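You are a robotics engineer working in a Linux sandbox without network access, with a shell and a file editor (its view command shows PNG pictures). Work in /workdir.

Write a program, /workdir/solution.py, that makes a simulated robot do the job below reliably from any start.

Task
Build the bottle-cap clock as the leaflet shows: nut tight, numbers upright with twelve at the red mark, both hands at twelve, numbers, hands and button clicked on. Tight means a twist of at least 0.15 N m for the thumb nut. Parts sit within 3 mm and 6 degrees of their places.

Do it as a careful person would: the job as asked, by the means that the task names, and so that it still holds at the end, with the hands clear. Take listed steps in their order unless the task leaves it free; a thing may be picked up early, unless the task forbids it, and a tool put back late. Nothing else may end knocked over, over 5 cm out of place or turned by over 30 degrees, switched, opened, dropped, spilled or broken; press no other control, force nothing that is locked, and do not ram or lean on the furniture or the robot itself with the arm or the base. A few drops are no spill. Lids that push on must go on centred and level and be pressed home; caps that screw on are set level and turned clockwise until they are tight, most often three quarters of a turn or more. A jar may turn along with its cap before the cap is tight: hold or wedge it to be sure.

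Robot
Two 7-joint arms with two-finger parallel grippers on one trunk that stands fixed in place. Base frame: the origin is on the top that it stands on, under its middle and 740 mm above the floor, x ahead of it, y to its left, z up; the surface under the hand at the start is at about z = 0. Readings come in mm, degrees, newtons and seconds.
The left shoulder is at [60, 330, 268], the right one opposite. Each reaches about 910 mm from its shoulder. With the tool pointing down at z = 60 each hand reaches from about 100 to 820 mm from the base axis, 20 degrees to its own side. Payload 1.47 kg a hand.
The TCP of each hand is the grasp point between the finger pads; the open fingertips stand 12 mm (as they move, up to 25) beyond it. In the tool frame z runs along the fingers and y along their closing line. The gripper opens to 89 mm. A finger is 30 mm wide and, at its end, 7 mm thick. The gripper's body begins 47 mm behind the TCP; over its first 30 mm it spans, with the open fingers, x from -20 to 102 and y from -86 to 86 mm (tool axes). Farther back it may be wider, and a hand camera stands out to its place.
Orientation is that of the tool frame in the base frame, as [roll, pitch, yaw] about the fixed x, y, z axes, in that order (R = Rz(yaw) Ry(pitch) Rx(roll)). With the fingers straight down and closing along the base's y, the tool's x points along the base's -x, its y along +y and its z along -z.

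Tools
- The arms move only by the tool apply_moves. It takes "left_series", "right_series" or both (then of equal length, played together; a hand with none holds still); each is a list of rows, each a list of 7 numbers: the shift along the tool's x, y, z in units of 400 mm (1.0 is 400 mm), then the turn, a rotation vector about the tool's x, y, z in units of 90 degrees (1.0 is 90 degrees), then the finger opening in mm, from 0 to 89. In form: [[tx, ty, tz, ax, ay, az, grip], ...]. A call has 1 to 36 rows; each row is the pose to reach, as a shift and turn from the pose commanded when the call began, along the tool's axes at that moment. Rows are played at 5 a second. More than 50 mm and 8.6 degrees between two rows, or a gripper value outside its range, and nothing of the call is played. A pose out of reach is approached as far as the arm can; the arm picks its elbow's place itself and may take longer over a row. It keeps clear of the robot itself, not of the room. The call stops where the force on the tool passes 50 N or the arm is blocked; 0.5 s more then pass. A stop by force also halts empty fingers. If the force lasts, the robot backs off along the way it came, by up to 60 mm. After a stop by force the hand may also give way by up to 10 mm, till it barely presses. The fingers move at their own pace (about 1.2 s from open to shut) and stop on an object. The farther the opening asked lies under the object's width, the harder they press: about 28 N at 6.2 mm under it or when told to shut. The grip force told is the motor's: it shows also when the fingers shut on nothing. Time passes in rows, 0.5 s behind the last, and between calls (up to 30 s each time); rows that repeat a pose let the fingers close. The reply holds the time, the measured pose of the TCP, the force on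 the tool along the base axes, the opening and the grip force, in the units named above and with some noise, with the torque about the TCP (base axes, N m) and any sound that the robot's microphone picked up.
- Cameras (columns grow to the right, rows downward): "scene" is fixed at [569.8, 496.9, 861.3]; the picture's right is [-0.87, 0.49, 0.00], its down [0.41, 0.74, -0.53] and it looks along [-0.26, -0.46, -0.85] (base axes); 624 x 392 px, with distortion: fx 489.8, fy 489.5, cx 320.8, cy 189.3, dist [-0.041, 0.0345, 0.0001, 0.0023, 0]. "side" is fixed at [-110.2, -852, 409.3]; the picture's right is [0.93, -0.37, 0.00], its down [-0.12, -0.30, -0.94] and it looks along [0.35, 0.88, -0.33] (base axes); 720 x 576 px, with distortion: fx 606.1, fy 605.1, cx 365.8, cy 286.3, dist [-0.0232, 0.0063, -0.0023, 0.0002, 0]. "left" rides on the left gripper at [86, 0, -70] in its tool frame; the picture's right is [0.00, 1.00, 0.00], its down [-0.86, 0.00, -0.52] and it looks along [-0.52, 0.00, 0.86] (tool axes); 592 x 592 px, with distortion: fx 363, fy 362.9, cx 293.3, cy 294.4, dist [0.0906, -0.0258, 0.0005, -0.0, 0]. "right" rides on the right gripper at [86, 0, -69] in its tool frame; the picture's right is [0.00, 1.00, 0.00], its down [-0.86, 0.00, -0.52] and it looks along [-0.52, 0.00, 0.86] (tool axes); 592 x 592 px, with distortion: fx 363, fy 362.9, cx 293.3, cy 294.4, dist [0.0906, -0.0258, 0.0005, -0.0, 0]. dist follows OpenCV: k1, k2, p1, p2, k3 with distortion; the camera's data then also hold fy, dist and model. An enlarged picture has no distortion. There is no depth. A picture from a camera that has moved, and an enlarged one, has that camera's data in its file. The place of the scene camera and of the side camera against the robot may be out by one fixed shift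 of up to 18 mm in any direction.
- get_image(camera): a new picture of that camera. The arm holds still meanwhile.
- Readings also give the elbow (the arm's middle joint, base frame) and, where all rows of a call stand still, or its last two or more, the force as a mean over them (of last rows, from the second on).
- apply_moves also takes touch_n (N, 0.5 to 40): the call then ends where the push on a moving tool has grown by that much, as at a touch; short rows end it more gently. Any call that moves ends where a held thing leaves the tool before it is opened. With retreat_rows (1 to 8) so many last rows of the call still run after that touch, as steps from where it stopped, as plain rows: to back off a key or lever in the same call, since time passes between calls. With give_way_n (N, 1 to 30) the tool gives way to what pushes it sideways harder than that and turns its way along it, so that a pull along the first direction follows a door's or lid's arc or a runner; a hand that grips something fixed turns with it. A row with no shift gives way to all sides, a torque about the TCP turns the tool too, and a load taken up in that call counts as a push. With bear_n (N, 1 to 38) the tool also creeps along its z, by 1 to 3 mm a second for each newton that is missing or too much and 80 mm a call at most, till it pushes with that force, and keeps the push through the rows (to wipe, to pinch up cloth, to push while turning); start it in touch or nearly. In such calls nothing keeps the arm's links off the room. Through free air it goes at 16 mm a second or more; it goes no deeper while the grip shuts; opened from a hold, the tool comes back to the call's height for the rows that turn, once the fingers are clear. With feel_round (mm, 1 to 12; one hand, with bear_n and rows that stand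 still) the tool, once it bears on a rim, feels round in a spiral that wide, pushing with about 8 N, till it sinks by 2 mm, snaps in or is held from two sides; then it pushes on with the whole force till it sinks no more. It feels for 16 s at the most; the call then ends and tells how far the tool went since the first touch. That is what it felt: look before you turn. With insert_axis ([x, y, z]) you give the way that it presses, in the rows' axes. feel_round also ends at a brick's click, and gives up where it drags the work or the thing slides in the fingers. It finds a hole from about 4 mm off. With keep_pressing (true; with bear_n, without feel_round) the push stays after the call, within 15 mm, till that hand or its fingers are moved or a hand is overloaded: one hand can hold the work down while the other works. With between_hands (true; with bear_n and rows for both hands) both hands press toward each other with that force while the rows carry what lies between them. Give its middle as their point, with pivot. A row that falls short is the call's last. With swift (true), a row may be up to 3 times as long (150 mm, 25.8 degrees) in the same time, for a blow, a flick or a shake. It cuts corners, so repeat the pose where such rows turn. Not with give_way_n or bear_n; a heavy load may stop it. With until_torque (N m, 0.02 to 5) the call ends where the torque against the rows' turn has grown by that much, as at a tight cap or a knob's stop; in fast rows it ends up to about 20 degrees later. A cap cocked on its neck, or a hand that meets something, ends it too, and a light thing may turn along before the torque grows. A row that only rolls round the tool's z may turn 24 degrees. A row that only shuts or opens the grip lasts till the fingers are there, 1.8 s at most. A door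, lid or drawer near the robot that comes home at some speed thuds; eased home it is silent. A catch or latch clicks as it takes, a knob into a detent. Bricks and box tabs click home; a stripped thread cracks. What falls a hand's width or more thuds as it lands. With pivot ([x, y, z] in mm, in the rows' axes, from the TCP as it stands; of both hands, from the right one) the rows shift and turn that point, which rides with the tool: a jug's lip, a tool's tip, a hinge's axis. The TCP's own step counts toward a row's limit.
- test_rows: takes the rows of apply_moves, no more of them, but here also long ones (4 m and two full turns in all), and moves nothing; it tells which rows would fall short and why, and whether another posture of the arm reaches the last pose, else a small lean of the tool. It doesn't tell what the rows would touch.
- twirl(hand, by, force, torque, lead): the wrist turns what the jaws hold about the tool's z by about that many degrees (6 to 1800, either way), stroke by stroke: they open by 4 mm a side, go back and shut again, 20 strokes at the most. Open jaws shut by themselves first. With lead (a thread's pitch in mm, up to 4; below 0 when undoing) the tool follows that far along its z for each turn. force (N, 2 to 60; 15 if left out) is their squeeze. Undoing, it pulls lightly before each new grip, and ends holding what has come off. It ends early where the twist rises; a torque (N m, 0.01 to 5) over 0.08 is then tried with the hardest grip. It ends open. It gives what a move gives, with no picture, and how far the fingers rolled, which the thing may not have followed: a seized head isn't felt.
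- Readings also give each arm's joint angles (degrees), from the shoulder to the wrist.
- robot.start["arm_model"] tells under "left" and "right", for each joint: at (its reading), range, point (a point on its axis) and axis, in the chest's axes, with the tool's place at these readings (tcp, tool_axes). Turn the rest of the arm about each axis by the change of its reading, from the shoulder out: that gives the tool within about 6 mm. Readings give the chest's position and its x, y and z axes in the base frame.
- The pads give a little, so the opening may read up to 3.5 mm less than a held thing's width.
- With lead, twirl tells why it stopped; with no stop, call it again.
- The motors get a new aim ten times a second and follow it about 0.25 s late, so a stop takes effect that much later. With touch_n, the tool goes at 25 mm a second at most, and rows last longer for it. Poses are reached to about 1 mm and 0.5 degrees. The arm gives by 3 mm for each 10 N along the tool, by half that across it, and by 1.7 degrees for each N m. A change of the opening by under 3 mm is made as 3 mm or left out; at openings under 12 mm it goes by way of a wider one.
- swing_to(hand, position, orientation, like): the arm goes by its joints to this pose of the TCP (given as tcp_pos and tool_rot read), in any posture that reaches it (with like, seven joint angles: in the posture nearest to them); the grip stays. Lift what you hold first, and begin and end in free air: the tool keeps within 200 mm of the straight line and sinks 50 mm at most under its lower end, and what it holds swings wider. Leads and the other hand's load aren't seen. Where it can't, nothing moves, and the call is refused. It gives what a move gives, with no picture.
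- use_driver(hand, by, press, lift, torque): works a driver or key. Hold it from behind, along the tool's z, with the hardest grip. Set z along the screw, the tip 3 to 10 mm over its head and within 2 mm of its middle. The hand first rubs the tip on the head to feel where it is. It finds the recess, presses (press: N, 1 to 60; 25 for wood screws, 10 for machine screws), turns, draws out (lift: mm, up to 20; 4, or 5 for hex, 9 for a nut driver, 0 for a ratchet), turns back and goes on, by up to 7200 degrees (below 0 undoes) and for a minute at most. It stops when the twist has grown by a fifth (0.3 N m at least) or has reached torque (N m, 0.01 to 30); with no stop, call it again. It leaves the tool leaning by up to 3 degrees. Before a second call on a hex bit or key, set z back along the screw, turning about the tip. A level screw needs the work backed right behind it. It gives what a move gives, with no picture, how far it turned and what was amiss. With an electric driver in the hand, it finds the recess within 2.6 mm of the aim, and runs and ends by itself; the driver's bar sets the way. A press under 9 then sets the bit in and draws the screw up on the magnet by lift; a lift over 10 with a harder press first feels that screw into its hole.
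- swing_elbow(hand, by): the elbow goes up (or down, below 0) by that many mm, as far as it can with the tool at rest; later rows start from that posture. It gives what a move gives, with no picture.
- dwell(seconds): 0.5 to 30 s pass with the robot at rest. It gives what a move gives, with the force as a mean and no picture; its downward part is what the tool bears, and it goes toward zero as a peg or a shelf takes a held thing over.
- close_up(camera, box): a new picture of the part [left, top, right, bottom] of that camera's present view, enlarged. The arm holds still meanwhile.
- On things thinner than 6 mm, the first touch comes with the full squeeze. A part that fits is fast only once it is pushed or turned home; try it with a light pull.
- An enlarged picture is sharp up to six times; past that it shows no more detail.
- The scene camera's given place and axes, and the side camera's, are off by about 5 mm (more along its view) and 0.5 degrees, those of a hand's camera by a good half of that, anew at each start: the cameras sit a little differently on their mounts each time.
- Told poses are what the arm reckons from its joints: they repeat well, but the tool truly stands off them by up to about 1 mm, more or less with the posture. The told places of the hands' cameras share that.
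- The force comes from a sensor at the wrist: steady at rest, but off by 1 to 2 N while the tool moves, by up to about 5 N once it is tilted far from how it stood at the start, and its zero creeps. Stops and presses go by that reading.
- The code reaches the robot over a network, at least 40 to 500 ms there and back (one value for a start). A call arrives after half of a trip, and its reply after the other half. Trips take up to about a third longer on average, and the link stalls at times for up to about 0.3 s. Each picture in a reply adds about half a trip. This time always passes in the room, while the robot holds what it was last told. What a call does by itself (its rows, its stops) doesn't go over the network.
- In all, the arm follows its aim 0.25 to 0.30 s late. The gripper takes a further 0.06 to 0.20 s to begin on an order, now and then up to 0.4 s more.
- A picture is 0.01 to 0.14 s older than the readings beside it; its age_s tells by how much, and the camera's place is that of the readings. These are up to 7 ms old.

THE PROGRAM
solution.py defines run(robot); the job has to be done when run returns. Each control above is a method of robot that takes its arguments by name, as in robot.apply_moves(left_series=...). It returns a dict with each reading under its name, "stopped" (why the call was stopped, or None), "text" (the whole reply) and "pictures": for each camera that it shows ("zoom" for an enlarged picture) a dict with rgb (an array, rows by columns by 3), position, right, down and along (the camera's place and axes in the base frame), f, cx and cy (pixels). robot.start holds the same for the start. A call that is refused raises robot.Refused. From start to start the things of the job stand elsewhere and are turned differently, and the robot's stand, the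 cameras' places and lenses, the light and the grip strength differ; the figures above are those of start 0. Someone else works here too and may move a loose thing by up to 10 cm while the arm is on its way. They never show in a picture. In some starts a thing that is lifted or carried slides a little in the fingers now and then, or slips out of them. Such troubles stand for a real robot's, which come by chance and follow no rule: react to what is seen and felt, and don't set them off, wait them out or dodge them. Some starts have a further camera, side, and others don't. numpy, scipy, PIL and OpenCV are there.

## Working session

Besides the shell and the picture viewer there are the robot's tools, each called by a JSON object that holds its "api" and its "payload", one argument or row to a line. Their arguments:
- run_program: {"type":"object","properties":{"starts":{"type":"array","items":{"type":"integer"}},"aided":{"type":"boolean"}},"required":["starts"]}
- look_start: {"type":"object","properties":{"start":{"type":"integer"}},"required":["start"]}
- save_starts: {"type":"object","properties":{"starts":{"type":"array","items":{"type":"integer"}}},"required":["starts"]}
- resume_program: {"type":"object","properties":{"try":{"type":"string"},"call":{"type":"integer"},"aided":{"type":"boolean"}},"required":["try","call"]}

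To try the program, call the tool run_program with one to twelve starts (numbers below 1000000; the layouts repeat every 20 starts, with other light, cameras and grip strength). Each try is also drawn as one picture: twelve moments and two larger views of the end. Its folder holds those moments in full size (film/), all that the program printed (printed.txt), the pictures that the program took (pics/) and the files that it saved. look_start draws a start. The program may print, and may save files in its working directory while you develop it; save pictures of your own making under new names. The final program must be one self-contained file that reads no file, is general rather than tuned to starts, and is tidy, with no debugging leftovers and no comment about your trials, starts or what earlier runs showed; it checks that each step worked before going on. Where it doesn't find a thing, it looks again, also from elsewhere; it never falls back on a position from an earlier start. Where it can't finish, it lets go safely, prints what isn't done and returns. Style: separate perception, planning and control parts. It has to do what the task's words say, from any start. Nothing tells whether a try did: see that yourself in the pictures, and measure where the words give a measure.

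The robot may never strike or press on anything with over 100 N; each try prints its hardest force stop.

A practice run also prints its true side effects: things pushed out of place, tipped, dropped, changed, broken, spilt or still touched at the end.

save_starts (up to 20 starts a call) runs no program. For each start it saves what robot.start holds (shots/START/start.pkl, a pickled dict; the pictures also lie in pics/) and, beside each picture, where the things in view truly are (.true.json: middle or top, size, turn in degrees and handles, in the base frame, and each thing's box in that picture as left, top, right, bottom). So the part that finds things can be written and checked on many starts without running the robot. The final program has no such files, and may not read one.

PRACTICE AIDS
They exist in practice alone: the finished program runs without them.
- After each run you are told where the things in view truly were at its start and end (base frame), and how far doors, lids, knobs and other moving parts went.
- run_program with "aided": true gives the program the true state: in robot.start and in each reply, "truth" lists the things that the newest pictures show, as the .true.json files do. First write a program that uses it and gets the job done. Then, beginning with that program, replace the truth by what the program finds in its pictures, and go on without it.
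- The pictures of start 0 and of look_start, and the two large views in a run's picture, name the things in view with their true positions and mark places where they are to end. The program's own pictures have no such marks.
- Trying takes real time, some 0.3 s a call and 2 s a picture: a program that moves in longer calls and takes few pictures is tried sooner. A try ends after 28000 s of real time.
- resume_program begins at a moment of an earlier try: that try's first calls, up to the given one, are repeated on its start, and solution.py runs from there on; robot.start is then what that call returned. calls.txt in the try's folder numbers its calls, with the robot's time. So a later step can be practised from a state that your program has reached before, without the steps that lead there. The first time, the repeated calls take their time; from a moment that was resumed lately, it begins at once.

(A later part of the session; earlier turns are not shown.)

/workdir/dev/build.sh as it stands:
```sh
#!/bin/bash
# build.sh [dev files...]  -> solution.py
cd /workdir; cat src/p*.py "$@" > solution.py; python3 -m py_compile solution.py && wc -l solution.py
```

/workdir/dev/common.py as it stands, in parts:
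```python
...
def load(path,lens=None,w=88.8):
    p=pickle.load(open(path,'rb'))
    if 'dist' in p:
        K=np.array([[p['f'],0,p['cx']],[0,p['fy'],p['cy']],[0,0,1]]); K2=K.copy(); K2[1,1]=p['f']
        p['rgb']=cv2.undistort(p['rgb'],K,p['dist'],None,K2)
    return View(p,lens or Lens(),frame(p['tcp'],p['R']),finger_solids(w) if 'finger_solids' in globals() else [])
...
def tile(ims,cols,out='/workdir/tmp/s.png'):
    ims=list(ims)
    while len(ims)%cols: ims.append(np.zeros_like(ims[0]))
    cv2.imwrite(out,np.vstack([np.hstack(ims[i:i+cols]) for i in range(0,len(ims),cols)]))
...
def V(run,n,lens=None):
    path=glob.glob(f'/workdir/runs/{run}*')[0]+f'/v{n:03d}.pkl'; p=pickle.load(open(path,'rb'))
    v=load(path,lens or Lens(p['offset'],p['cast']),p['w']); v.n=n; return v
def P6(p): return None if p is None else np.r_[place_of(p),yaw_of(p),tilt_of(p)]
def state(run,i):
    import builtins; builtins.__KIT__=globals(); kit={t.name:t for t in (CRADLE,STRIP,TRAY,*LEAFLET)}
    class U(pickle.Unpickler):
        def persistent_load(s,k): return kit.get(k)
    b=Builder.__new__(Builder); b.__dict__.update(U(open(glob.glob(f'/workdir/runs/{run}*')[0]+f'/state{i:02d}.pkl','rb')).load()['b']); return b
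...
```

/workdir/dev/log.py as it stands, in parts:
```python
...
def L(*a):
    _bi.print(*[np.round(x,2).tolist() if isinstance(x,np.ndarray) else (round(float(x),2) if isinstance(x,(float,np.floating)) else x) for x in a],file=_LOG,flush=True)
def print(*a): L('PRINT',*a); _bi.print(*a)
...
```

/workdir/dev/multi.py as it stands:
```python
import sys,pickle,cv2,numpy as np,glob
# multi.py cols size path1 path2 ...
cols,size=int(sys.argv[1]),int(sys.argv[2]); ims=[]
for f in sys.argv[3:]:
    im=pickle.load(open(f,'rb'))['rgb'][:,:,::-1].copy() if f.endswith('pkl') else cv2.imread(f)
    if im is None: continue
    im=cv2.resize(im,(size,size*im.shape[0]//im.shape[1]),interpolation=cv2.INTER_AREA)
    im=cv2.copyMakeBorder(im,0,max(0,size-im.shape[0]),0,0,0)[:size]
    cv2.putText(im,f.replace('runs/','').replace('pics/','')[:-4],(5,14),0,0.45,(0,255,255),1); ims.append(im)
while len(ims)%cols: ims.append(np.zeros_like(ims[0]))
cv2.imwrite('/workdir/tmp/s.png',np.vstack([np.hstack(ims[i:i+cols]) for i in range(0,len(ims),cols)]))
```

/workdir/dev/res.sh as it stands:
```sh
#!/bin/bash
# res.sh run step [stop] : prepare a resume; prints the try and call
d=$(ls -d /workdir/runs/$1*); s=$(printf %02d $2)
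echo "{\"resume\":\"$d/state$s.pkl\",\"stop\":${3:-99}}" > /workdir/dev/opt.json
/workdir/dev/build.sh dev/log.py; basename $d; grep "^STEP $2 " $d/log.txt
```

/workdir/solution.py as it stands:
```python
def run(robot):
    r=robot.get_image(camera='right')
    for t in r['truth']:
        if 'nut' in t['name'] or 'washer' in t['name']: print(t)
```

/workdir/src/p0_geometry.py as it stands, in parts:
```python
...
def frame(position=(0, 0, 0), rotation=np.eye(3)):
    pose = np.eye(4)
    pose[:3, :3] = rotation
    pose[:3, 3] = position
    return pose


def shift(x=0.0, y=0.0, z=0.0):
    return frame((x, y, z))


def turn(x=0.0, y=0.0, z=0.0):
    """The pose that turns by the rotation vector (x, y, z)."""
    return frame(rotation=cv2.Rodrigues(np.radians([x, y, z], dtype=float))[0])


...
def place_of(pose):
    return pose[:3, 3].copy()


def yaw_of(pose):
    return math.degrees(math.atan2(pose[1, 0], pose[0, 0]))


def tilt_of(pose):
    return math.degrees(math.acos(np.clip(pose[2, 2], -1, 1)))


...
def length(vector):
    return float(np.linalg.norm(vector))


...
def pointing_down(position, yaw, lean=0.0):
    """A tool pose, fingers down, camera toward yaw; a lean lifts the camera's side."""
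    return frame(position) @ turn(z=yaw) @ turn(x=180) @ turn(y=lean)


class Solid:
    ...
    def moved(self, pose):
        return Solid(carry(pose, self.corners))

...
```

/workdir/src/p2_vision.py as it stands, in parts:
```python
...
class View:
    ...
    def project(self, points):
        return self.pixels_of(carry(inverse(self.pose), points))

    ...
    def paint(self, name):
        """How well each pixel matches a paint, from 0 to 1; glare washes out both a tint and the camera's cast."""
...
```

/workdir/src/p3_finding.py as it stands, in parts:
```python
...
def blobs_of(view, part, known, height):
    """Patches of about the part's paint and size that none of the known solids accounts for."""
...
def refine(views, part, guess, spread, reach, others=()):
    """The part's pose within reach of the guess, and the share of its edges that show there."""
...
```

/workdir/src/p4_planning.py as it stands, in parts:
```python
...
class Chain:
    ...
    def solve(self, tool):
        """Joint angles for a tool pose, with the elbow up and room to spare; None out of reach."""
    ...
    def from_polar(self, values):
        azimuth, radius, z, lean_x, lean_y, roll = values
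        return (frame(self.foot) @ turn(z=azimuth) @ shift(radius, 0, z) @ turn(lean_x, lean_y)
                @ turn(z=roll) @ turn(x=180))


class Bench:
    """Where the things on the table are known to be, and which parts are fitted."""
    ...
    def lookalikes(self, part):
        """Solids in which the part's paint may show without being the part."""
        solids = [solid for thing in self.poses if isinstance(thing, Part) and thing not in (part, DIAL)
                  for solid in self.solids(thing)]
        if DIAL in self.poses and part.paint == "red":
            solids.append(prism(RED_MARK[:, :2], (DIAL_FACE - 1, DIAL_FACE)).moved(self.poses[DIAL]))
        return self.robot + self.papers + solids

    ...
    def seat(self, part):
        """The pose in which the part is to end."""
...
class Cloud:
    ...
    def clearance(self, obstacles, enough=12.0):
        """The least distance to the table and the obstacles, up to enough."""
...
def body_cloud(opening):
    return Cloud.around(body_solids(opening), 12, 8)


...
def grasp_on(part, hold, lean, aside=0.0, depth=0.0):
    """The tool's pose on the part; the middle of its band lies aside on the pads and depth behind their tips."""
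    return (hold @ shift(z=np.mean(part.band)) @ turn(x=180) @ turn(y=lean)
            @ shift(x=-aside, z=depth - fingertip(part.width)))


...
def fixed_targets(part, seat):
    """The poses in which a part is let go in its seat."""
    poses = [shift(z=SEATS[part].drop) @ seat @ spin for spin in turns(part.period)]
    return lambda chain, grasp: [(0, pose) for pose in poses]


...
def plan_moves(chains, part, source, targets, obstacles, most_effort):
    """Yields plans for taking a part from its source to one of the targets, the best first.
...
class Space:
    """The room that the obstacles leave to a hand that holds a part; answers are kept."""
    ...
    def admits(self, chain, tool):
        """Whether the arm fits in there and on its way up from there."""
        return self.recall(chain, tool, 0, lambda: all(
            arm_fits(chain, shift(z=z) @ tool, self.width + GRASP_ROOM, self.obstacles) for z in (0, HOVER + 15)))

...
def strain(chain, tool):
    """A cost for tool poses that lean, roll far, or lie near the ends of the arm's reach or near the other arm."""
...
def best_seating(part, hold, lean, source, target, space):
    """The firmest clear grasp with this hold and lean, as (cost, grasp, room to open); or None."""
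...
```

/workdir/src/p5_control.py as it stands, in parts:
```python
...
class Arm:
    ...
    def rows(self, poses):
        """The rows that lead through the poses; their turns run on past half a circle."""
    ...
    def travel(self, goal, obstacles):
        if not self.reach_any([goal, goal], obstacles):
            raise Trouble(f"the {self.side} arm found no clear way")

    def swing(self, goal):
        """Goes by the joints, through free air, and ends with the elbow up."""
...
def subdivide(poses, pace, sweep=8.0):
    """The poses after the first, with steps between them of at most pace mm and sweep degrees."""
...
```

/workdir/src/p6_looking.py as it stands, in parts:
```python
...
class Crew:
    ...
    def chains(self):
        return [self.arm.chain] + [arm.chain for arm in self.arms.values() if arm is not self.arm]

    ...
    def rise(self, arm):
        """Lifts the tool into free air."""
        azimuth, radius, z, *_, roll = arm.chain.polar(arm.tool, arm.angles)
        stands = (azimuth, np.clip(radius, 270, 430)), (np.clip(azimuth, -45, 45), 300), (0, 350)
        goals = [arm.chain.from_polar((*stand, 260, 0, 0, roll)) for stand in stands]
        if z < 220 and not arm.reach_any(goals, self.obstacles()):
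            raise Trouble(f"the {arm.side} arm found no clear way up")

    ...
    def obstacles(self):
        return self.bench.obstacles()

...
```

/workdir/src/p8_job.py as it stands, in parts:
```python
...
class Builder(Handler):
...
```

View /workdir/tmp/s.png

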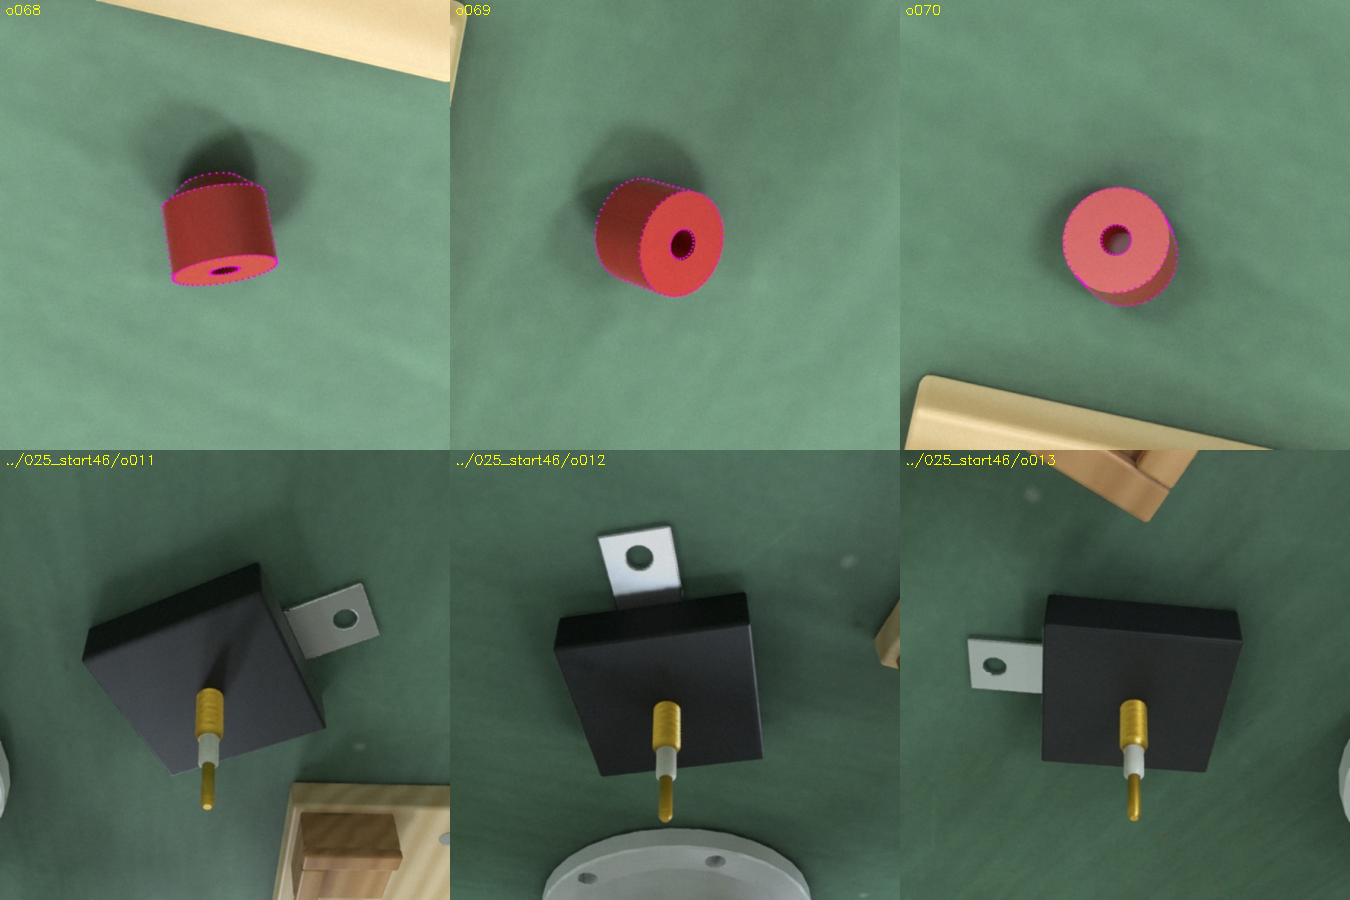

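```bash
cd /workdir; cat > tmp/t3.py <<'E'
exec(open('/workdir/dev/common.py').read())
b=state('025_start46',1); bench=b.bench
part=MOVEMENT; source=shift(195.92,373.33,0)@turn(z=26.3); bench.poses[part]=source
for t in bench.poses: print(t.name,P6(bench.poses[t]))
ch=b.arms['left'].chain; print(ch.limits, ch.foot)
obs=bench.obstacles(part); space=Space(part,obs); seat=bench.seat(part)
for hold in part.holds:
  for lean in range(-40,41,10):
    g=grasp_on(part,hold,lean); tool=source@g
    bs=best_seating(part,hold,lean,source,seat,space)
    print(round(yaw_of(tool)),lean,round(strain(ch,tool),1),'adm',space.admits(ch,tool),space.admits(ch,seat@g),'body',round(body_cloud(64).moved(tool).clearance(obs),1),ch.solve(tool),bs and round(bs[0],1))
vs=[V('025_start46',n) for n in (11,12,13)]
point=np.array([199.86, 373.03, 4.0])
for v in vs:
    f=blobs_of(v,part,bench.lookalikes(part),4); print([(x.middle,round(x.merit,2),len(x.outline)) for x in f], v.project(point))
    print(refine([v],part,source,(2,2,2,1,1,2),3)[1])
print(refine(vs,part,source,(2,2,2,1,1,2),3))
ims=[]
for v in vs:
    m=(v.paint('black')*255).astype(np.uint8); ims.append(cv2.cvtColor(m,cv2.COLOR_GRAY2BGR))
tile(ims,3)
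E
python3 tmp/t3.py
```

```text
cradle [344.28 197.25   0.     0.01   0.  ]
board [435.66 462.8   35.   -10.34   0.  ]
tray [229.37 -89.94   0.   -36.51   0.  ]
strip [451.56 -60.33   0.   -89.91   0.  ]
movement [195.92 373.33   0.    26.3    0.  ]
[[-175.  175.]
 [-116.  118.]
 [-175.  175.]
 [  -3.  181.]
 [-175.  175.]
 [ -95.  178.]
 [-175.  175.]] [ 60.07 329.99   0.  ]
26 -40 3.3 adm False False body -10.1 [-22.06   2.1    0.   157.33   3.13  60.52   1.72] 1.2
26 -30 2.6 adm False True body -10.3 [-21.38  -9.37   0.   166.17   3.07  53.14   2.42] 1.1
26 -20 2.0 adm False True body -7.4 [-20.49 -22.18   0.   175.23   2.71  46.89   3.61] 1.1
26 -10 1.4 adm False True body 12.0 None 1.0
26 0 0.7 adm False True body 12.0 None 0.5
26 10 1.4 adm False True body -18.4 None 1.0
26 20 2.1 adm False True body -62.2 None 1.1
26 30 2.8 adm False True body -64.2 None 1.1
26 40 3.5 adm False True body -64.6 None 1.2
116 -40 3.5 adm False False body -10.1 None 1.2
116 -30 2.8 adm False True body -0.9 None 1.1
116 -20 2.1 adm False True body -0.7 None 1.1
116 -10 1.5 adm False True body -0.7 None 1.0
116 0 0.8 adm False True body 0.0 None 0.5
116 10 1.5 adm False True body 2.4 None 1.0
116 20 2.1 adm False True body 4.9 None 1.1
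116 30 2.8 adm False True body 9.8 None 1.1
116 40 3.5 adm False True body 11.4 None 1.2
-154 -40 3.7 adm False False body -64.6 None 1.2
-154 -30 3.1 adm False True body -64.2 None 1.1
-154 -20 2.4 adm False True body -62.2 None 1.1
-154 -10 1.7 adm False True body -47.0 None 1.0
-154 0 1.0 adm False True body -28.1 None 0.5
-154 10 1.6 adm False True body -14.9 None 1.0
-154 20 2.3 adm False False body 1.0 None 1.1
-154 30 2.9 adm False False body 12.0 None 1.1
-154 40 3.6 adm False False body 3.1 None 1.2
-64 -40 3.4 adm False False body -14.4 [ 22.14  -9.33   0.   171.33 -31.56  54.55 -14.57] 1.2
-64 -30 2.8 adm False True body -7.5 None 1.1
-64 -20 2.1 adm False True body 4.5 None 1.1
-64 -10 1.4 adm False True body 2.4 None 1.0
-64 0 0.8 adm False True body 0.0 None 0.5
-64 10 1.4 adm False True body -0.7 None 1.0
-64 20 2.1 adm False True body -0.7 None 1.1
-64 30 2.8 adm False True body -0.9 None 1.1
-64 40 3.5 adm False True body -0.1 None 1.2
[(array([293.19, 368.6 ]), np.float32(0.24), 2450)] [291.96 292.51]
0.7979166666666667
[(array([278.65, 283.29]), np.float32(0.83), 1424)] [291.58 296.23]
0.8468677494199536
[(array([308.79, 301.73]), np.float32(0.98), 1540)] [294.2  296.92]
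0.7976744186046512
(array([[  0.9 ,  -0.44,  -0.  , 196.2 ],
       [  0.44,   0.9 ,  -0.01, 373.39],
       [  0.  ,   0.01,   1.  ,  -0.18],
       [  0.  ,   0.  ,   0.  ,   1.  ]]), np.float64(0.7794336810730254))
```

View /workdir/tmp/s.png

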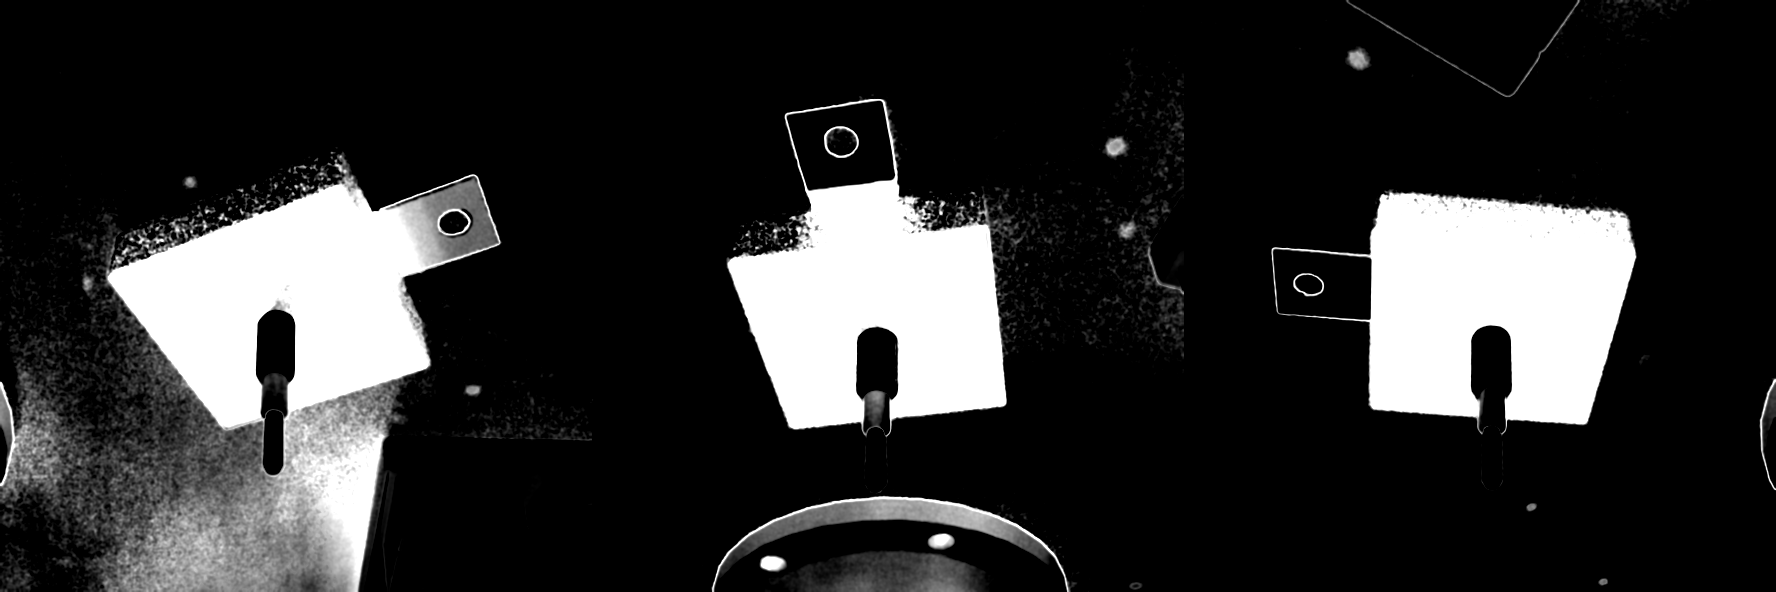

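```bash
cd /workdir; cat dev/exp_twist.py; python3 - <<'E'
import json,glob,numpy as np
for s in range(20):
    seen={}
    for f in glob.glob(f'shots/{s}/pics/*.true.json'):
        d=json.load(open(f))
        for t in (d if isinstance(d,list) else d.get('things',d)): seen[t['name']]=t
    m=seen.get('clock movement')
    if m:
        y=np.radians(m['yaw']+90); c=np.array(m['centre'][:2])-12*np.array([np.cos(y),np.sin(y)])
        print(s,c.round(),'r',round(np.hypot(*(c-(60,330)))),'bearing',round(np.degrees(np.arctan2(c[1]-330,c[0]-60))),'yaw',m['yaw']+90,'tilt',m['tilt'],'board',seen.get('clock face board',{}).get('centre'))
E
cat > dev/exp_reach.py <<'E'
def _exp(self):
    b=self.bench; part=MOVEMENT; src=shift(195.92,373.33,0)@turn(z=26.3); b.poses[part]=src
    self.use(self.arms['left'].chain); arm=self.arm
    arm.opening=64
    arm.travel(pointing_down((260,393,150),26),self.obstacles())
    L(arm.angles)
    for lean in (0,-5,-10,-15,-20):
        for h in (35,0):
            g=shift(z=h)@src@grasp_on(part,part.holds[0],lean,0,3)
            L('left',lean,h,arm.robot.test_rows(**arm.rows(subdivide([arm.aim,g],40)))['text'][:400])
    for az in (60,80,100):
        self.rise(arm); arm.swing(arm.chain.from_polar((az,290,330,0,0,0)))
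        r=self.arms['right']; r.opening=64
        r.swing(pointing_down((330,150,250),60))
        for k in (0,2):
          for lean in (0,10,20,-10,-20):
            g=src@grasp_on(part,part.holds[k],lean,0,3)
            L('right',az,k,lean,r.robot.test_rows(**r.rows(subdivide([r.aim,shift(z=60)@g,g],40)))['text'][:300])
Builder.steps=lambda self:[functools.partial(_exp,self)]
E
dev/res.sh 025_start46 1; dev/build.sh dev/log.py dev/exp_reach.py
```

```text
@_wrap(Builder,'steps')
def _(old,self):
    # experiment: twist a clicked cap in place
    def go():
        arm,bench=self.arm,self.bench; part=CAPS[1]
        def measure():
            p=self.see(part,bench.poses[part],(1.5,1.5,1,2,2,10),3); L('cap',P6(p)); self.check_base()
        plan=self.plan(part,fixed_targets(part,bench.seat(part)),3.5); arm=self.arm
        g=bench.poses[part]@plan.grasp; arm.opening=40
        arm.travel(shift(z=30)@g,self.obstacles()); measure()
        for by in (4,-10):
            arm.feel_to(g,TOUCH); arm.set_fingers(part.width-SQUEEZE)
            c=frame(place_of(g)); s=arm.aim
            for k in (0.5,1):
                arm.move(c@turn(z=by*k)@inverse(c)@s); L('torque',arm.reply[arm.side+'_torque'])
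            arm.set_fingers(38); arm.move(shift(z=30)@g); measure()
    yield go
0 [ 87. 155.] r 177 bearing -81 yaw -10.0 tilt 0 board [394.0, 296.0, 42.0]
1 [198. 221.] r 176 bearing -38 yaw 210.0 tilt 0 board [396.0, 296.0, 42.0]
2 [145. 137.] r 211 bearing -66 yaw 114.0 tilt 0 board [326.0, 283.0, 42.0]
3 [125. 171.] r 171 bearing -68 yaw 230.0 tilt 0 board [390.0, 461.0, 42.0]
4 [112.  58.] r 277 bearing -79 yaw -64.0 tilt 0 board [401.0, 387.0, 42.0]
5 [161.  16.] r 330 bearing -72 yaw 96.0 tilt 0 board [370.0, 182.0, 42.0]
6 [195. 374.] r 142 bearing 18 yaw 26.0 tilt 0 board [438.0, 469.0, 42.0]
7 [ 106. -119.] r 451 bearing -84 yaw 85.0 tilt 0 board [379.0, -72.0, 42.0]
8 [189. 400.] r 147 bearing 28 yaw 109.0 tilt 0 board [450.0, 442.0, 42.0]
9 [227. 523.] r 255 bearing 49 yaw 192.0 tilt 0 board [426.0, 433.0, 42.0]
10 [ 83. 209.] r 123 bearing -79 yaw 137.0 tilt 0 board [414.0, 366.0, 42.0]
11 [ 75. 163.] r 168 bearing -85 yaw 198.0 tilt 0 board [396.0, 360.0, 42.0]
12 [152. 221.] r 142 bearing -50 yaw -38.0 tilt 0 board [422.0, 209.0, 42.0]
13 [101. 147.] r 188 bearing -77 yaw 170.0 tilt 0 board [399.0, 457.0, 42.0]
14 [165. 324.] r 105 bearing -3 yaw -29.0 tilt 0 board [433.0, 293.0, 42.0]
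15 [132. 119.] r 223 bearing -71 yaw 170.0 tilt 0 board [314.0, 336.0, 42.0]
16 [ 50. 218.] r 112 bearing -95 yaw 28.0 tilt 0 board [430.0, 442.0, 42.0]
17 [ 80. 158.] r 173 bearing -83 yaw 70.0 tilt 0 board [391.0, 311.0, 42.0]
18 [116.  16.] r 319 bearing -80 yaw 62.0 tilt 0 board [413.0, 239.0, 42.0]
19 [ 67. 129.] r 201 bearing -88 yaw 41.0 tilt 0 board [371.0, 254.0, 42.0]
2476 solution.py
025_start46
STEP 1 movement after call 18 real 27
2495 solution.py
```

{"api": "resume_program", "payload": {
  "try": "025_start46",
  "call": 18
}}

```text
start 46: the program ran to its end; ended at 95 s after 62 calls; force stops 0; side effects: none; picture: runs/027_start46/film.png
truly, at the start (base frame, mm): clock movement middle [206.0, 379.0, 29.0], turned -64.0 degrees; clock face board middle [438.0, 469.0, 42.0], turned -100.0 degrees; steel washer middle [435.0, 31.0, 21.0], turned -90.0 degrees; number cap middle [236.0, 8.0, 26.0], turned -115.0 degrees; number cap middle [205.0, -34.0, 26.0], turned -152.0 degrees; number cap middle [174.0, -75.0, 26.0], turned -122.0 degrees; number cap middle [143.0, -117.0, 26.0], turned -97.0 degrees; number cap middle [278.0, -23.0, 26.0], turned -137.0 degrees; number cap middle [247.0, -65.0, 26.0], turned -109.0 degrees; number cap middle [216.0, -107.0, 26.0], turned -159.0 degrees; number cap middle [185.0, -148.0, 26.0], turned -119.0 degrees; number cap middle [320.0, -54.0, 26.0], turned -142.0 degrees; number cap middle [289.0, -96.0, 26.0], turned -103.0 degrees; number cap middle [258.0, -138.0, 26.0], turned -133.0 degrees; number cap middle [226.0, -179.0, 26.0], turned -92.0 degrees; thumb nut middle [541.0, 68.0, 5.0], turned 162.0 degrees
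truly, at the end (base frame, mm): clock movement middle [206.0, 379.0, 29.0], turned -64.0 degrees; clock face board middle [438.0, 469.0, 42.0], turned -100.0 degrees; steel washer middle [435.0, 31.0, 21.0], turned -90.0 degrees; number cap middle [236.0, 8.0, 26.0], turned -115.0 degrees; number cap middle [205.0, -34.0, 26.0], turned -152.0 degrees; number cap middle [174.0, -75.0, 26.0], turned -122.0 degrees; number cap middle [143.0, -117.0, 26.0], turned -97.0 degrees; number cap middle [278.0, -23.0, 26.0], turned -137.0 degrees; number cap middle [247.0, -65.0, 26.0], turned -109.0 degrees; number cap middle [216.0, -107.0, 26.0], turned -159.0 degrees; number cap middle [185.0, -148.0, 26.0], turned -119.0 degrees; number cap middle [320.0, -54.0, 26.0], turned -142.0 degrees; number cap middle [289.0, -96.0, 26.0], turned -103.0 degrees; number cap middle [258.0, -138.0, 26.0], turned -133.0 degrees; number cap middle [226.0, -179.0, 26.0], turned -92.0 degrees; thumb nut middle [541.0, 68.0, 5.0], turned 162.0 degrees
Not fitted: movement, board, washer, nut, cap 12, cap 3, cap 6, cap 9, cap 1, cap 4, cap 7, cap 10, cap 2, cap 5, cap 8, cap 11, hour hand, minute hand, button.
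```

```bash
cd /workdir; cut -c1-330 runs/027*/log.txt | grep -v '^    view' | head -90; grep -h 'plan movement' runs/025_start48/log.txt runs/025_start52/log.txt; python3 dev/multi.py 2 700 shots/14/pics/*_scene.png shots/16/pics/*_scene.png shots/10/pics/*_scene.png shots/6/pics/*_scene.png
```

```text
    r #19 44.0 [350.4, -330.1, 330.2, 0.0, 0.2] w 88.9 F [0.1, 0.1, -0.1]
    r #20 45.4 [350.4, -330.2, 330.3, 0.0, 0.2] w 88.9 F [0.0, -0.1, -0.1]
    l #22 49.4 [260.3, 392.8, 149.7, 25.7, 0.0] w 64.0 F [-0.4, -0.2, 0.1]
[-12.9, -54.3, -4.8, 171.0, -4.3, 63.3, 11.9]
left 0 35 left hand would fall short: row 3 (row 3: joint 2, 4 at its end (1 is at the shoulder); short by 19.0 mm and 0.0 degrees; another posture of the arm reaches the last pose)
left 0 0 left hand would fall short: row 3, 4 (row 3: joint 2, 4 at its end (1 is at the shoulder); short by 6.0 mm and 0.0 degrees; another posture of the arm reaches the last pose)
left -5 35 every row is in reach
left -5 0 left hand would fall short: row 4 (row 4: joint 4 at its end (1 is at the shoulder); short by 21.0 mm and 1.0 degrees; another posture of the arm reaches the last pose)
left -10 35 every row is in reach
left -10 0 every row is in reach
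left -15 35 every row is in reach
left -15 0 every row is in reach
left -20 35 every row is in reach
left -20 0 every row is in reach
    l #34 55.9 [317.5, 411.5, 259.3, 25.7, 0.0] w 64.0 F [-0.4, -0.6, 0.4]
    l #35 58.1 [204.6, 581.1, 330.1, 60.1, 0.1] w 64.0 F [0.0, -0.3, 0.0]
    l #36 59.5 [205.0, 580.8, 330.1, 60.0, 0.2] w 64.0 F [-0.1, -0.3, 0.1]
    r #37 62.6 [330.5, 149.2, 249.8, 60.0, 0.2] w 88.9 F [0.2, 0.1, -0.2]
    r #38 64.0 [330.5, 149.3, 250.0, 60.0, 0.1] w 88.9 F [0.1, 0.1, 0.0]
right 60 0 0 right hand would fall short: row 6, 7, 8, 9, 10 (row 6: the arm would meet the other arm; short by 22.0 mm and 2.0 degrees; no clear posture reaches the last pose from here; it does with the tool turned by [27.0, 13.0, 0.0] degrees about the base axes)
right 60 0 10 right hand would fall short: row 6, 7, 8, 9, 10 (row 6: the arm would meet the other arm; short by 36.0 mm and 4.0 degrees; no clear posture reaches the last pose from here; it does with the tool turned by [26.0, 13.0, 5.0] degrees about the base axes)
right 60 0 20 right hand would fall short: row 5, 6, 7, 8, 9, 10 (row 5: the arm would meet the other arm; short by 11.0 mm and 1.0 degrees; no clear posture reaches the last pose from here)
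right 60 0 -10 right hand would fall short: row 8, 9, 10 (row 8: the arm is stretched; short by 39.0 mm and 4.0 degrees; no clear posture reaches the last pose from here; it does with the tool turned by [26.0, 13.0, -5.0] degrees about the base axes)
right 60 0 -20 right hand would fall short: row 6, 7, 8, 9, 10 (row 6: the arm is stretched; short by 8.0 mm and 1.0 degrees; no clear posture reaches the last pose from here)
right 60 2 0 right hand would fall short: row 12, 13, 14, 15, 16, 17, 18, 19, 20, 21 (row 12: the arm would meet the other arm; short by 13.0 mm and 6.0 degrees; no clear posture reaches the last pose from here)
right 60 2 10 right hand would fall short: row 13, 14, 15, 16, 17, 18, 19, 20, 21 (row 13: the arm would meet the other arm; short by 6.0 mm and 3.0 degrees; no clear posture reaches the last pose from here; it does with the tool turned by [26.0, 13.0, -5.0] degrees about the base axes)
right 60 2 20 right hand would fall short: row 16, 17, 18, 19, 20, 21 (row 16: the arm is stretched; short by 14.0 mm and 6.0 degrees; no clear posture reaches the last pose from here)
right 60 2 -10 right hand would fall short: row 11, 12, 13, 14, 15, 16, 17, 18, 19, 20, 21 (row 11: the arm would meet the other arm; short by 12.0 mm and 6.0 degrees; no clear posture reaches the last pose from here)
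right 60 2 -20 right hand would fall short: row 10, 11, 12, 13, 14, 15, 16, 17, 18, 19, 20, 21 (row 10: the arm would meet the other arm; short by 3.0 mm and 1.0 degrees; no clear posture reaches the last pose from here)
    l #49 69.4 [109.9, 615.6, 329.9, 79.7, 0.1] w 64.0 F [-0.2, -0.6, 0.2]
    l #50 70.7 [110.1, 615.6, 329.8, 80.2, 0.1] w 64.0 F [0.1, -0.7, 0.0]
    r #51 72.7 [329.4, 150.1, 249.7, 60.1, 0.1] w 88.9 F [0.0, -0.1, -0.2]
    r #52 74.0 [329.5, 150.0, 249.7, 60.1, 0.1] w 88.9 F [0.2, 0.0, 0.0]
right 80 0 0 right hand would fall short: row 6, 7, 8, 9, 10 (row 6: the arm would meet the other arm; short by 24.0 mm and 3.0 degrees; no clear posture reaches the last pose from here; it does with the tool turned by [27.0, 13.0, 0.0] degrees about the base axes)
right 80 0 10 right hand would fall short: row 5, 6, 7, 8, 9, 10 (row 5: the arm would meet the other arm; short by 6.0 mm and 1.0 degrees; no clear posture reaches the last pose from here; it does with the tool turned by [27.0, 13.0, 5.0] degrees about the base axes)
right 80 0 20 right hand would fall short: row 4, 5, 6, 7, 8, 9, 10 (row 4: the arm would meet the other arm; short by 7.0 mm and 1.0 degrees; no clear posture reaches the last pose from here)
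right 80 0 -10 right hand would fall short: row 6, 7, 8, 9, 10 (row 6: the arm would meet the other arm; short by 10.0 mm and 1.0 degrees; no clear posture reaches the last pose from here; it does with the tool turned by [27.0, 13.0, -5.0] degrees about the base axes)
right 80 0 -20 right hand would fall short: row 6, 7, 8, 9, 10 (row 6: the arm is stretched; short by 9.0 mm and 1.0 degrees; no clear posture reaches the last pose from here)
right 80 2 0 right hand would fall short: row 9, 10, 11, 12, 13, 14, 15, 16, 17, 18, 19, 20, 21 (row 9: the arm would meet the other arm; short by 4.0 mm and 2.0 degrees; no clear posture reaches the last pose from here)
right 80 2 10 right hand would fall short: row 10, 11, 12, 13, 14, 15, 16, 17, 18, 19, 20, 21 (row 10: the arm would meet the other arm; short by 9.0 mm and 4.0 degrees; no clear posture reaches the last pose from here; it does with the tool turned by [27.0, 13.0, -5.0] degrees about the base axes)
right 80 2 20 right hand would fall short: row 11, 12, 13, 14, 15, 16, 17, 18, 19, 20, 21 (row 11: the arm would meet the other arm; short by 10.0 mm and 5.0 degrees; no clear posture reaches the last pose from here)
right 80 2 -10 right hand would fall short: row 9, 10, 11, 12, 13, 14, 15, 16, 17, 18, 19, 20, 21 (row 9: the arm would meet the other arm; short by 11.0 mm and 5.0 degrees; no clear posture reaches the last pose from here)
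right 80 2 -20 right hand would fall short: row 9, 10, 11, 12, 13, 14, 15, 16, 17, 18, 19, 20, 21 (row 9: the arm would meet the other arm; short by 16.0 mm and 8.0 degrees; no clear posture reaches the last pose from here)
    l #63 79.3 [8.9, 615.7, 329.4, 100.1, 0.1] w 64.0 F [-0.2, -0.6, 0.0]
    l #64 80.7 [9.3, 615.7, 329.4, 100.0, 0.2] w 64.0 F [-0.2, -0.6, 0.1]
    r #65 81.8 [329.5, 150.1, 249.7, 60.1, 0.1] w 88.9 F [0.1, 0.0, -0.2]
    r #66 83.2 [329.5, 150.1, 249.7, 60.1, 0.1] w 88.9 F [0.4, 0.1, -0.1]
right 100 0 0 right hand would fall short: row 6, 7, 8, 9, 10 (row 6: the arm would meet the other arm; short by 29.0 mm and 3.0 degrees; no clear posture reaches the last pose from here; it does with the tool turned by [27.0, 13.0, 0.0] degrees about the base axes)
right 100 0 10 right hand would fall short: row 5, 6, 7, 8, 9, 10 (row 5: the arm would meet the other arm; short by 25.0 mm and 3.0 degrees; no clear posture reaches the last pose from here; it does with the tool turned by [27.0, 13.0, 5.0] degrees about the base axes)
right 100 0 20 right hand would fall short: row 5, 6, 7, 8, 9, 10 (row 5: the arm would meet the other arm; short by 39.0 mm and 5.0 degrees; no clear posture reaches the last pose from here; it does with the tool turned by [9.0, 28.0, 7.0] degrees about the base axes)
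right 100 0 -10 right hand would fall short: row 7, 8, 9, 10 (row 7: the arm would meet the other arm; short by 38.0 mm and 4.0 degrees; no clear posture reaches the last pose from here; it does with the tool turned by [27.0, 13.0, -5.0] degrees about the base axes)
right 100 0 -20 right hand would fall short: row 6, 7, 8, 9, 10 (row 6: the arm is stretched; short by 9.0 mm and 1.0 degrees; no clear posture reaches the last pose from here; it does with the tool turned by [27.0, -10.0, -7.0] degrees about the base axes)
right 100 2 0 right hand would fall short: row 9, 10, 11, 12, 13, 14, 15, 16, 17, 18, 19, 20, 21 (row 9: the arm would meet the other arm; short by 8.0 mm and 4.0 degrees; no clear posture reaches the last pose from here)
right 100 2 10 right hand would fall short: row 10, 11, 12, 13, 14, 15, 16, 17, 18, 19, 20, 21 (row 10: the arm would meet the other arm; short by 15.0 mm and 7.0 degrees; no clear posture reaches the last pose from here; it does with the tool turned by [27.0, 13.0, -5.0] degrees about the base axes)
right 100 2 20 right hand would fall short: row 11, 12, 13, 14, 15, 16, 17, 18, 19, 20, 21 (row 11: the arm would meet the other arm; short by 18.0 mm and 9.0 degrees; no clear posture reaches the last pose from here)
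right 100 2 -10 right hand would fall short: row 9, 10, 11, 12, 13, 14, 15, 16, 17, 18, 19, 20, 21 (row 9: the arm would meet the other arm; short by 15.0 mm and 7.0 degrees; no clear posture reaches the last pose from here)
right 100 2 -20 right hand would fall short: row 9, 10, 11, 12, 13, 14, 15, 16, 17, 18, 19, 20, 21 (row 9: the arm would meet the other arm; short by 19.0 mm and 9.0 degrees; no clear posture reaches the last pose from here)
    l #77 89.0 [207.6, 579.5, 329.7, 59.3, 0.1] w 64.0 F [-0.4, -0.7, 0.0]
    l #78 90.4 [207.2, 579.8, 329.8, 59.4, 0.2] w 64.0 F [-0.3, -0.6, 0.1]
    r #79 93.4 [350.4, -328.9, 329.7, -0.1, 0.0] w 88.9 F [0.3, 0.0, 0.0]
    r #80 94.8 [350.4, -328.9, 329.8, -0.1, 0.0] w 88.9 F [0.3, 0.1, -0.1]
PRINT Not fitted: movement, board, washer, nut, cap 12, cap 3, cap 6, cap 9, cap 1, cap 4, cap 7, cap 10, cap 2, cap 5, cap 8, cap 11, hour hand, minute hand, button.
real 37.02 calls 80 views 0
  plan movement L grasp [184.4, 399.1, 32.2, 19.0, 20.0] to [344.9, 104.5, 44.4, -89.9, 20.0] part [344.91, 100.12, 12.0, 0.03, 0.09] room 8.0 hold [15.18, -0.0, 28.97] cpu 0.34
  plan movement L grasp [148.6, 224.2, 32.6, -38.3, 20.0] to [340.6, 0.5, 44.4, -0.1, 19.9] part [345.05, 0.47, 12.0, -0.06, 0.11] room 8.0 hold [15.18, -0.0, 28.97] cpu 0.31
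```

View /workdir/tmp/s.png

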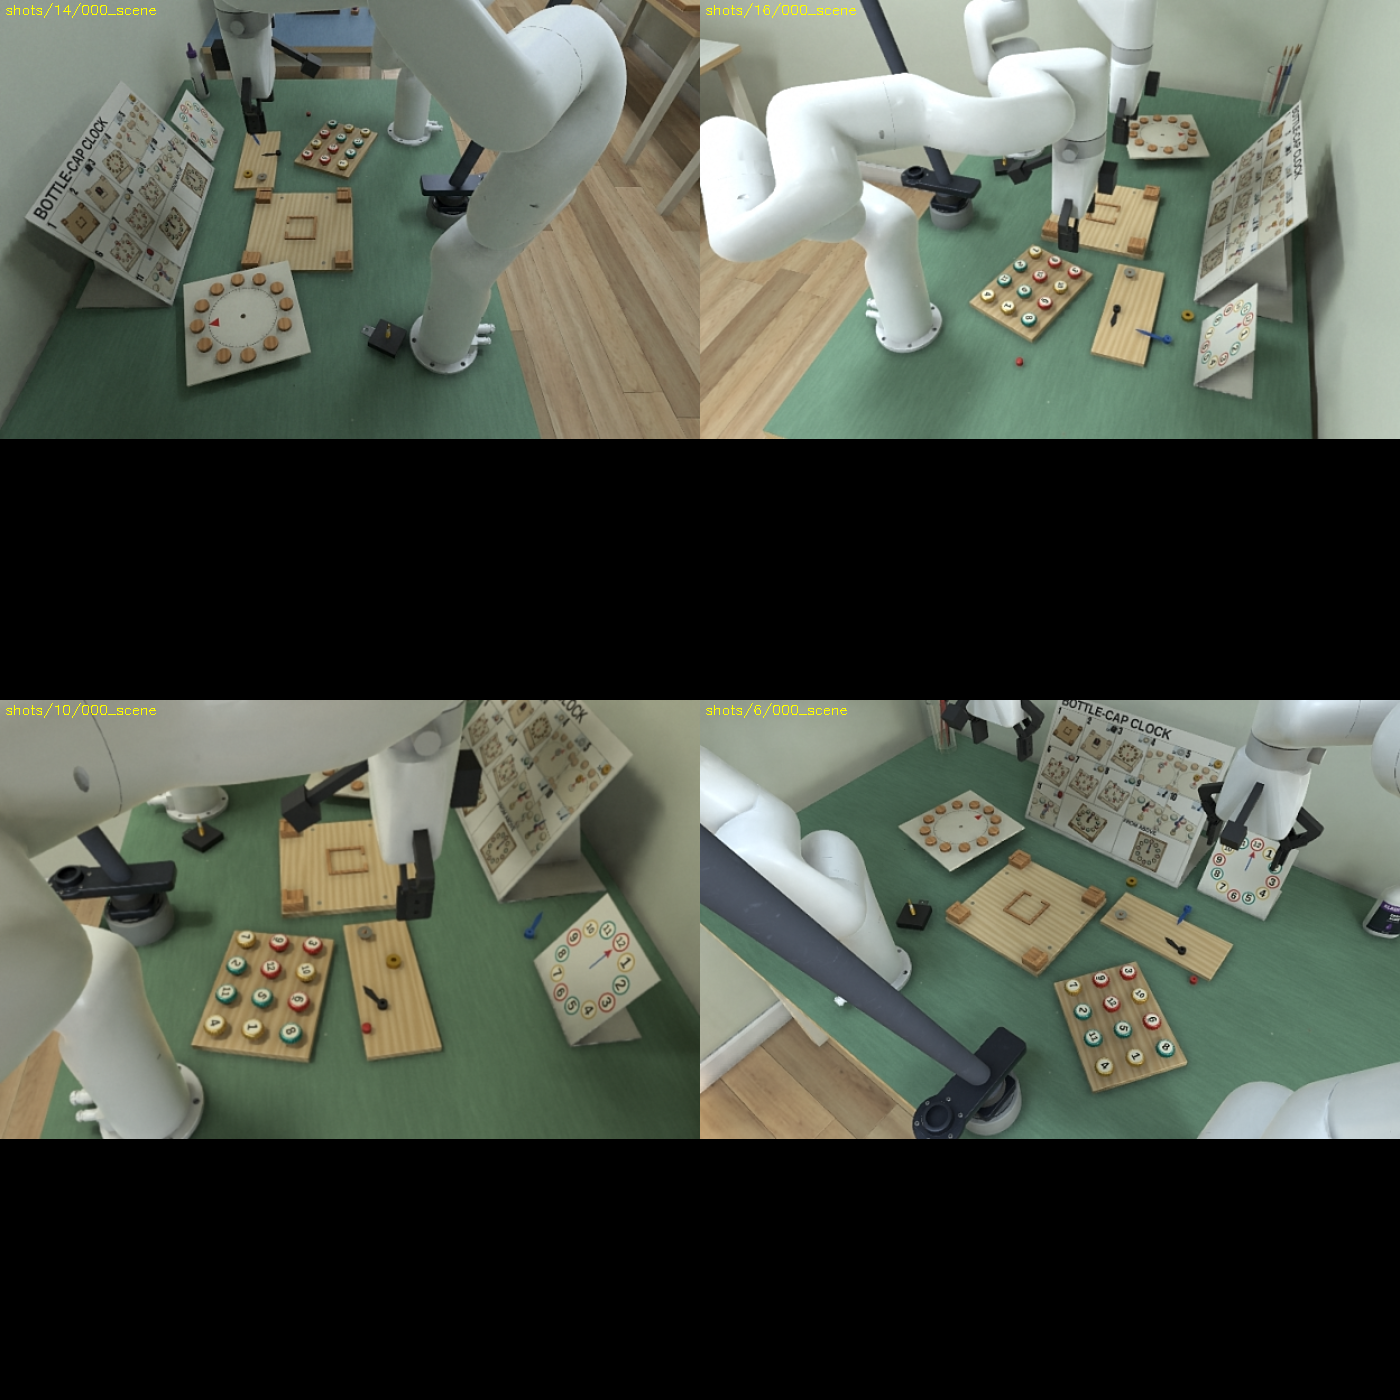

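```bash
cd /workdir; cat > dev/planall.py <<'E'
exec(open('/workdir/dev/common.py').read())
import time
b=state('025_start46',1); chains=[b.arms['left'].chain,b.arms['right'].chain]
papers=b.bench.papers
def truth(s):
    seen={}
    for f in glob.glob(f'/workdir/shots/{s}/pics/*.true.json'):
        d=json.load(open(f))
        for t in (d if isinstance(d,list) else d.get('things',d)): seen[t['name']]=t
    return seen
CY={0:50,3:150,4:100,5:-50,6:200,7:-300,8:100,9:200,12:0,17:100}
tl=lambda p: np.r_[place_of(p),yaw_of(p),180-tilt_of(p)].round(0)
for s in map(int,sys.argv[1:]) if len(sys.argv)>1 else range(20):
    T=truth(s); m=T['clock movement']; bench=Bench(chains)
    src=frame((*m['centre'][:2],0))@turn(z=m['yaw']+90)@shift(x=-12)
    bd=T['clock face board']; bench.poses[DIAL]=frame((*bd['centre'][:2],35))@turn(z=bd['yaw']+90); bench.stands=[RISER.moved(shift(z=-35)@bench.poses[DIAL])]
    bench.poses[CRADLE]=shift(344,CY.get(s,min(200,bd['centre'][1]-250)),0); bench.poses[MOVEMENT]=src
    t=time.time(); ps=list(itertools.islice(plan_moves(chains,MOVEMENT,src,fixed_targets(MOVEMENT,bench.seat(MOVEMENT)),bench.obstacles(MOVEMENT),3.5),4))
    print(s,'r',round(length(place_of(src)-chains[0].foot)),[('L' if p.chain is chains[0] else 'R',tl(src@p.grasp).tolist()[3:],round(p.chain.solve(src@p.grasp)[3])) for p in ps],round(time.time()-t,1))
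E
python3 dev/planall.py; python3 - <<'E'
import pickle,numpy as np
s=pickle.load(open('/workdir/shots/0/start.pkl','rb')); m=s['arm_model']['left']
print(np.round(m['point']),m['at'],m['tcp'])
E
```

```text
[[ 60. 330.   0.]
 [ 60. 330.   0.]
 [101. 308. 289.]
 [140. 274. 281.]
 [405.  48. 328.]
 [405.  48. 328.]
 [462.  -2. 230.]] [28.18, 9.18, 12.78, 86.2, -2.05, 84.83, -139.06] [462.3, -2.3, 80.7]Traceback (most recent call last):
  File "/workdir/dev/planall.py", line 19, in <module>
    print(s,'r',round(length(place_of(src)-chains[0].foot)),[('L' if p.chain is chains[0] else 'R',tl(src@p.grasp).tolist()[3:],round(p.chain.solve(src@p.grasp)[3])) for p in ps],round(time.time()-t,1))
                                                                                                                                      ~~~~~~~~~~~~~~~~~~~~~~~~~~^^^
TypeError: 'NoneType' object is not subscriptable
```

```bash
cd /workdir; sed -i 's/round(p.chain.solve(src@p.grasp)\[3\])/(lambda a: a is not None and round(a[3]))(p.chain.solve(src@p.grasp))/' dev/planall.py; python3 dev/planall.py
```

```text
0 r 177 [('L', [-10.0, 20.0], False), ('L', [170.0, 20.0], False), ('L', [170.0, 30.0], 172), ('R', [170.0, 30.0], 122)] 0.5
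1 r 176 [('R', [30.0, 0.0], 105), ('R', [-60.0, 0.0], 105), ('R', [-150.0, 0.0], 105), ('R', [120.0, 0.0], 105)] 0.2
2 r 211 [('L', [-66.0, 10.0], 173), ('L', [-66.0, 20.0], 164), ('L', [-156.0, 20.0], 176), ('R', [-156.0, 10.0], 122)] 0.3
3 r 171 [('L', [-40.0, 20.0], 173), ('R', [140.0, 30.0], 127)] 0.2
4 r 277 [('L', [26.0, 10.0], 168), ('L', [26.0, 20.0], 167), ('R', [26.0, 20.0], 134), ('L', [-154.0, 40.0], 161)] 0.2
5 r 330 [('L', [6.0, 0.0], 158), ('L', [-84.0, 0.0], 158), ('R', [96.0, 0.0], 152), ('R', [6.0, 0.0], 152)] 0.1
6 r 142 [] 0.1
7 r 451 [('R', [-5.0, 20.0], 173), ('R', [175.0, 20.0], 173), ('R', [-5.0, 30.0], 168), ('R', [175.0, 30.0], 168)] 0.3
8 r 146 [('L', [19.0, 20.0], 177), ('L', [19.0, 30.0], 168)] 0.2
9 r 255 [('L', [102.0, 0.0], 172), ('L', [-168.0, 0.0], 172), ('L', [12.0, 0.0], 172), ('L', [-78.0, 0.0], 172)] 0.1
10 r 123 [('L', [-43.0, 30.0], 174)] 0.1
11 r 168 [('L', [-72.0, 20.0], 173), ('L', [-162.0, 30.0], 175), ('L', [18.0, 30.0], 175), ('L', [-162.0, 40.0], False)] 0.3
12 r 142 [('L', [-38.0, 20.0], False), ('R', [-38.0, 10.0], 111), ('R', [-38.0, 20.0], 114), ('R', [142.0, 30.0], 115)] 0.2
13 r 188 [('L', [170.0, 20.0], 176), ('L', [-10.0, 20.0], 176), ('L', [170.0, 30.0], 169), ('R', [170.0, 30.0], 123)] 0.2
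14 r 105 [('L', [-29.0, 30.0], 176)] 0.1
15 r 223 [('L', [170.0, 10.0], 174), ('L', [-10.0, 10.0], 174), ('L', [80.0, 10.0], 172), ('L', [170.0, 20.0], 168)] 0.3
16 r 112 [('L', [-62.0, 30.0], 176)] 0.1
17 r 173 [('L', [-20.0, 20.0], False), ('L', [160.0, 20.0], False), ('L', [-20.0, 30.0], 170), ('L', [160.0, 30.0], 170)] 0.2
18 r 319 [('L', [-28.0, 20.0], 148), ('R', [-28.0, 20.0], 154), ('L', [62.0, 30.0], 164), ('R', [62.0, 30.0], 126)] 0.1
19 r 201 [] 0.1
```

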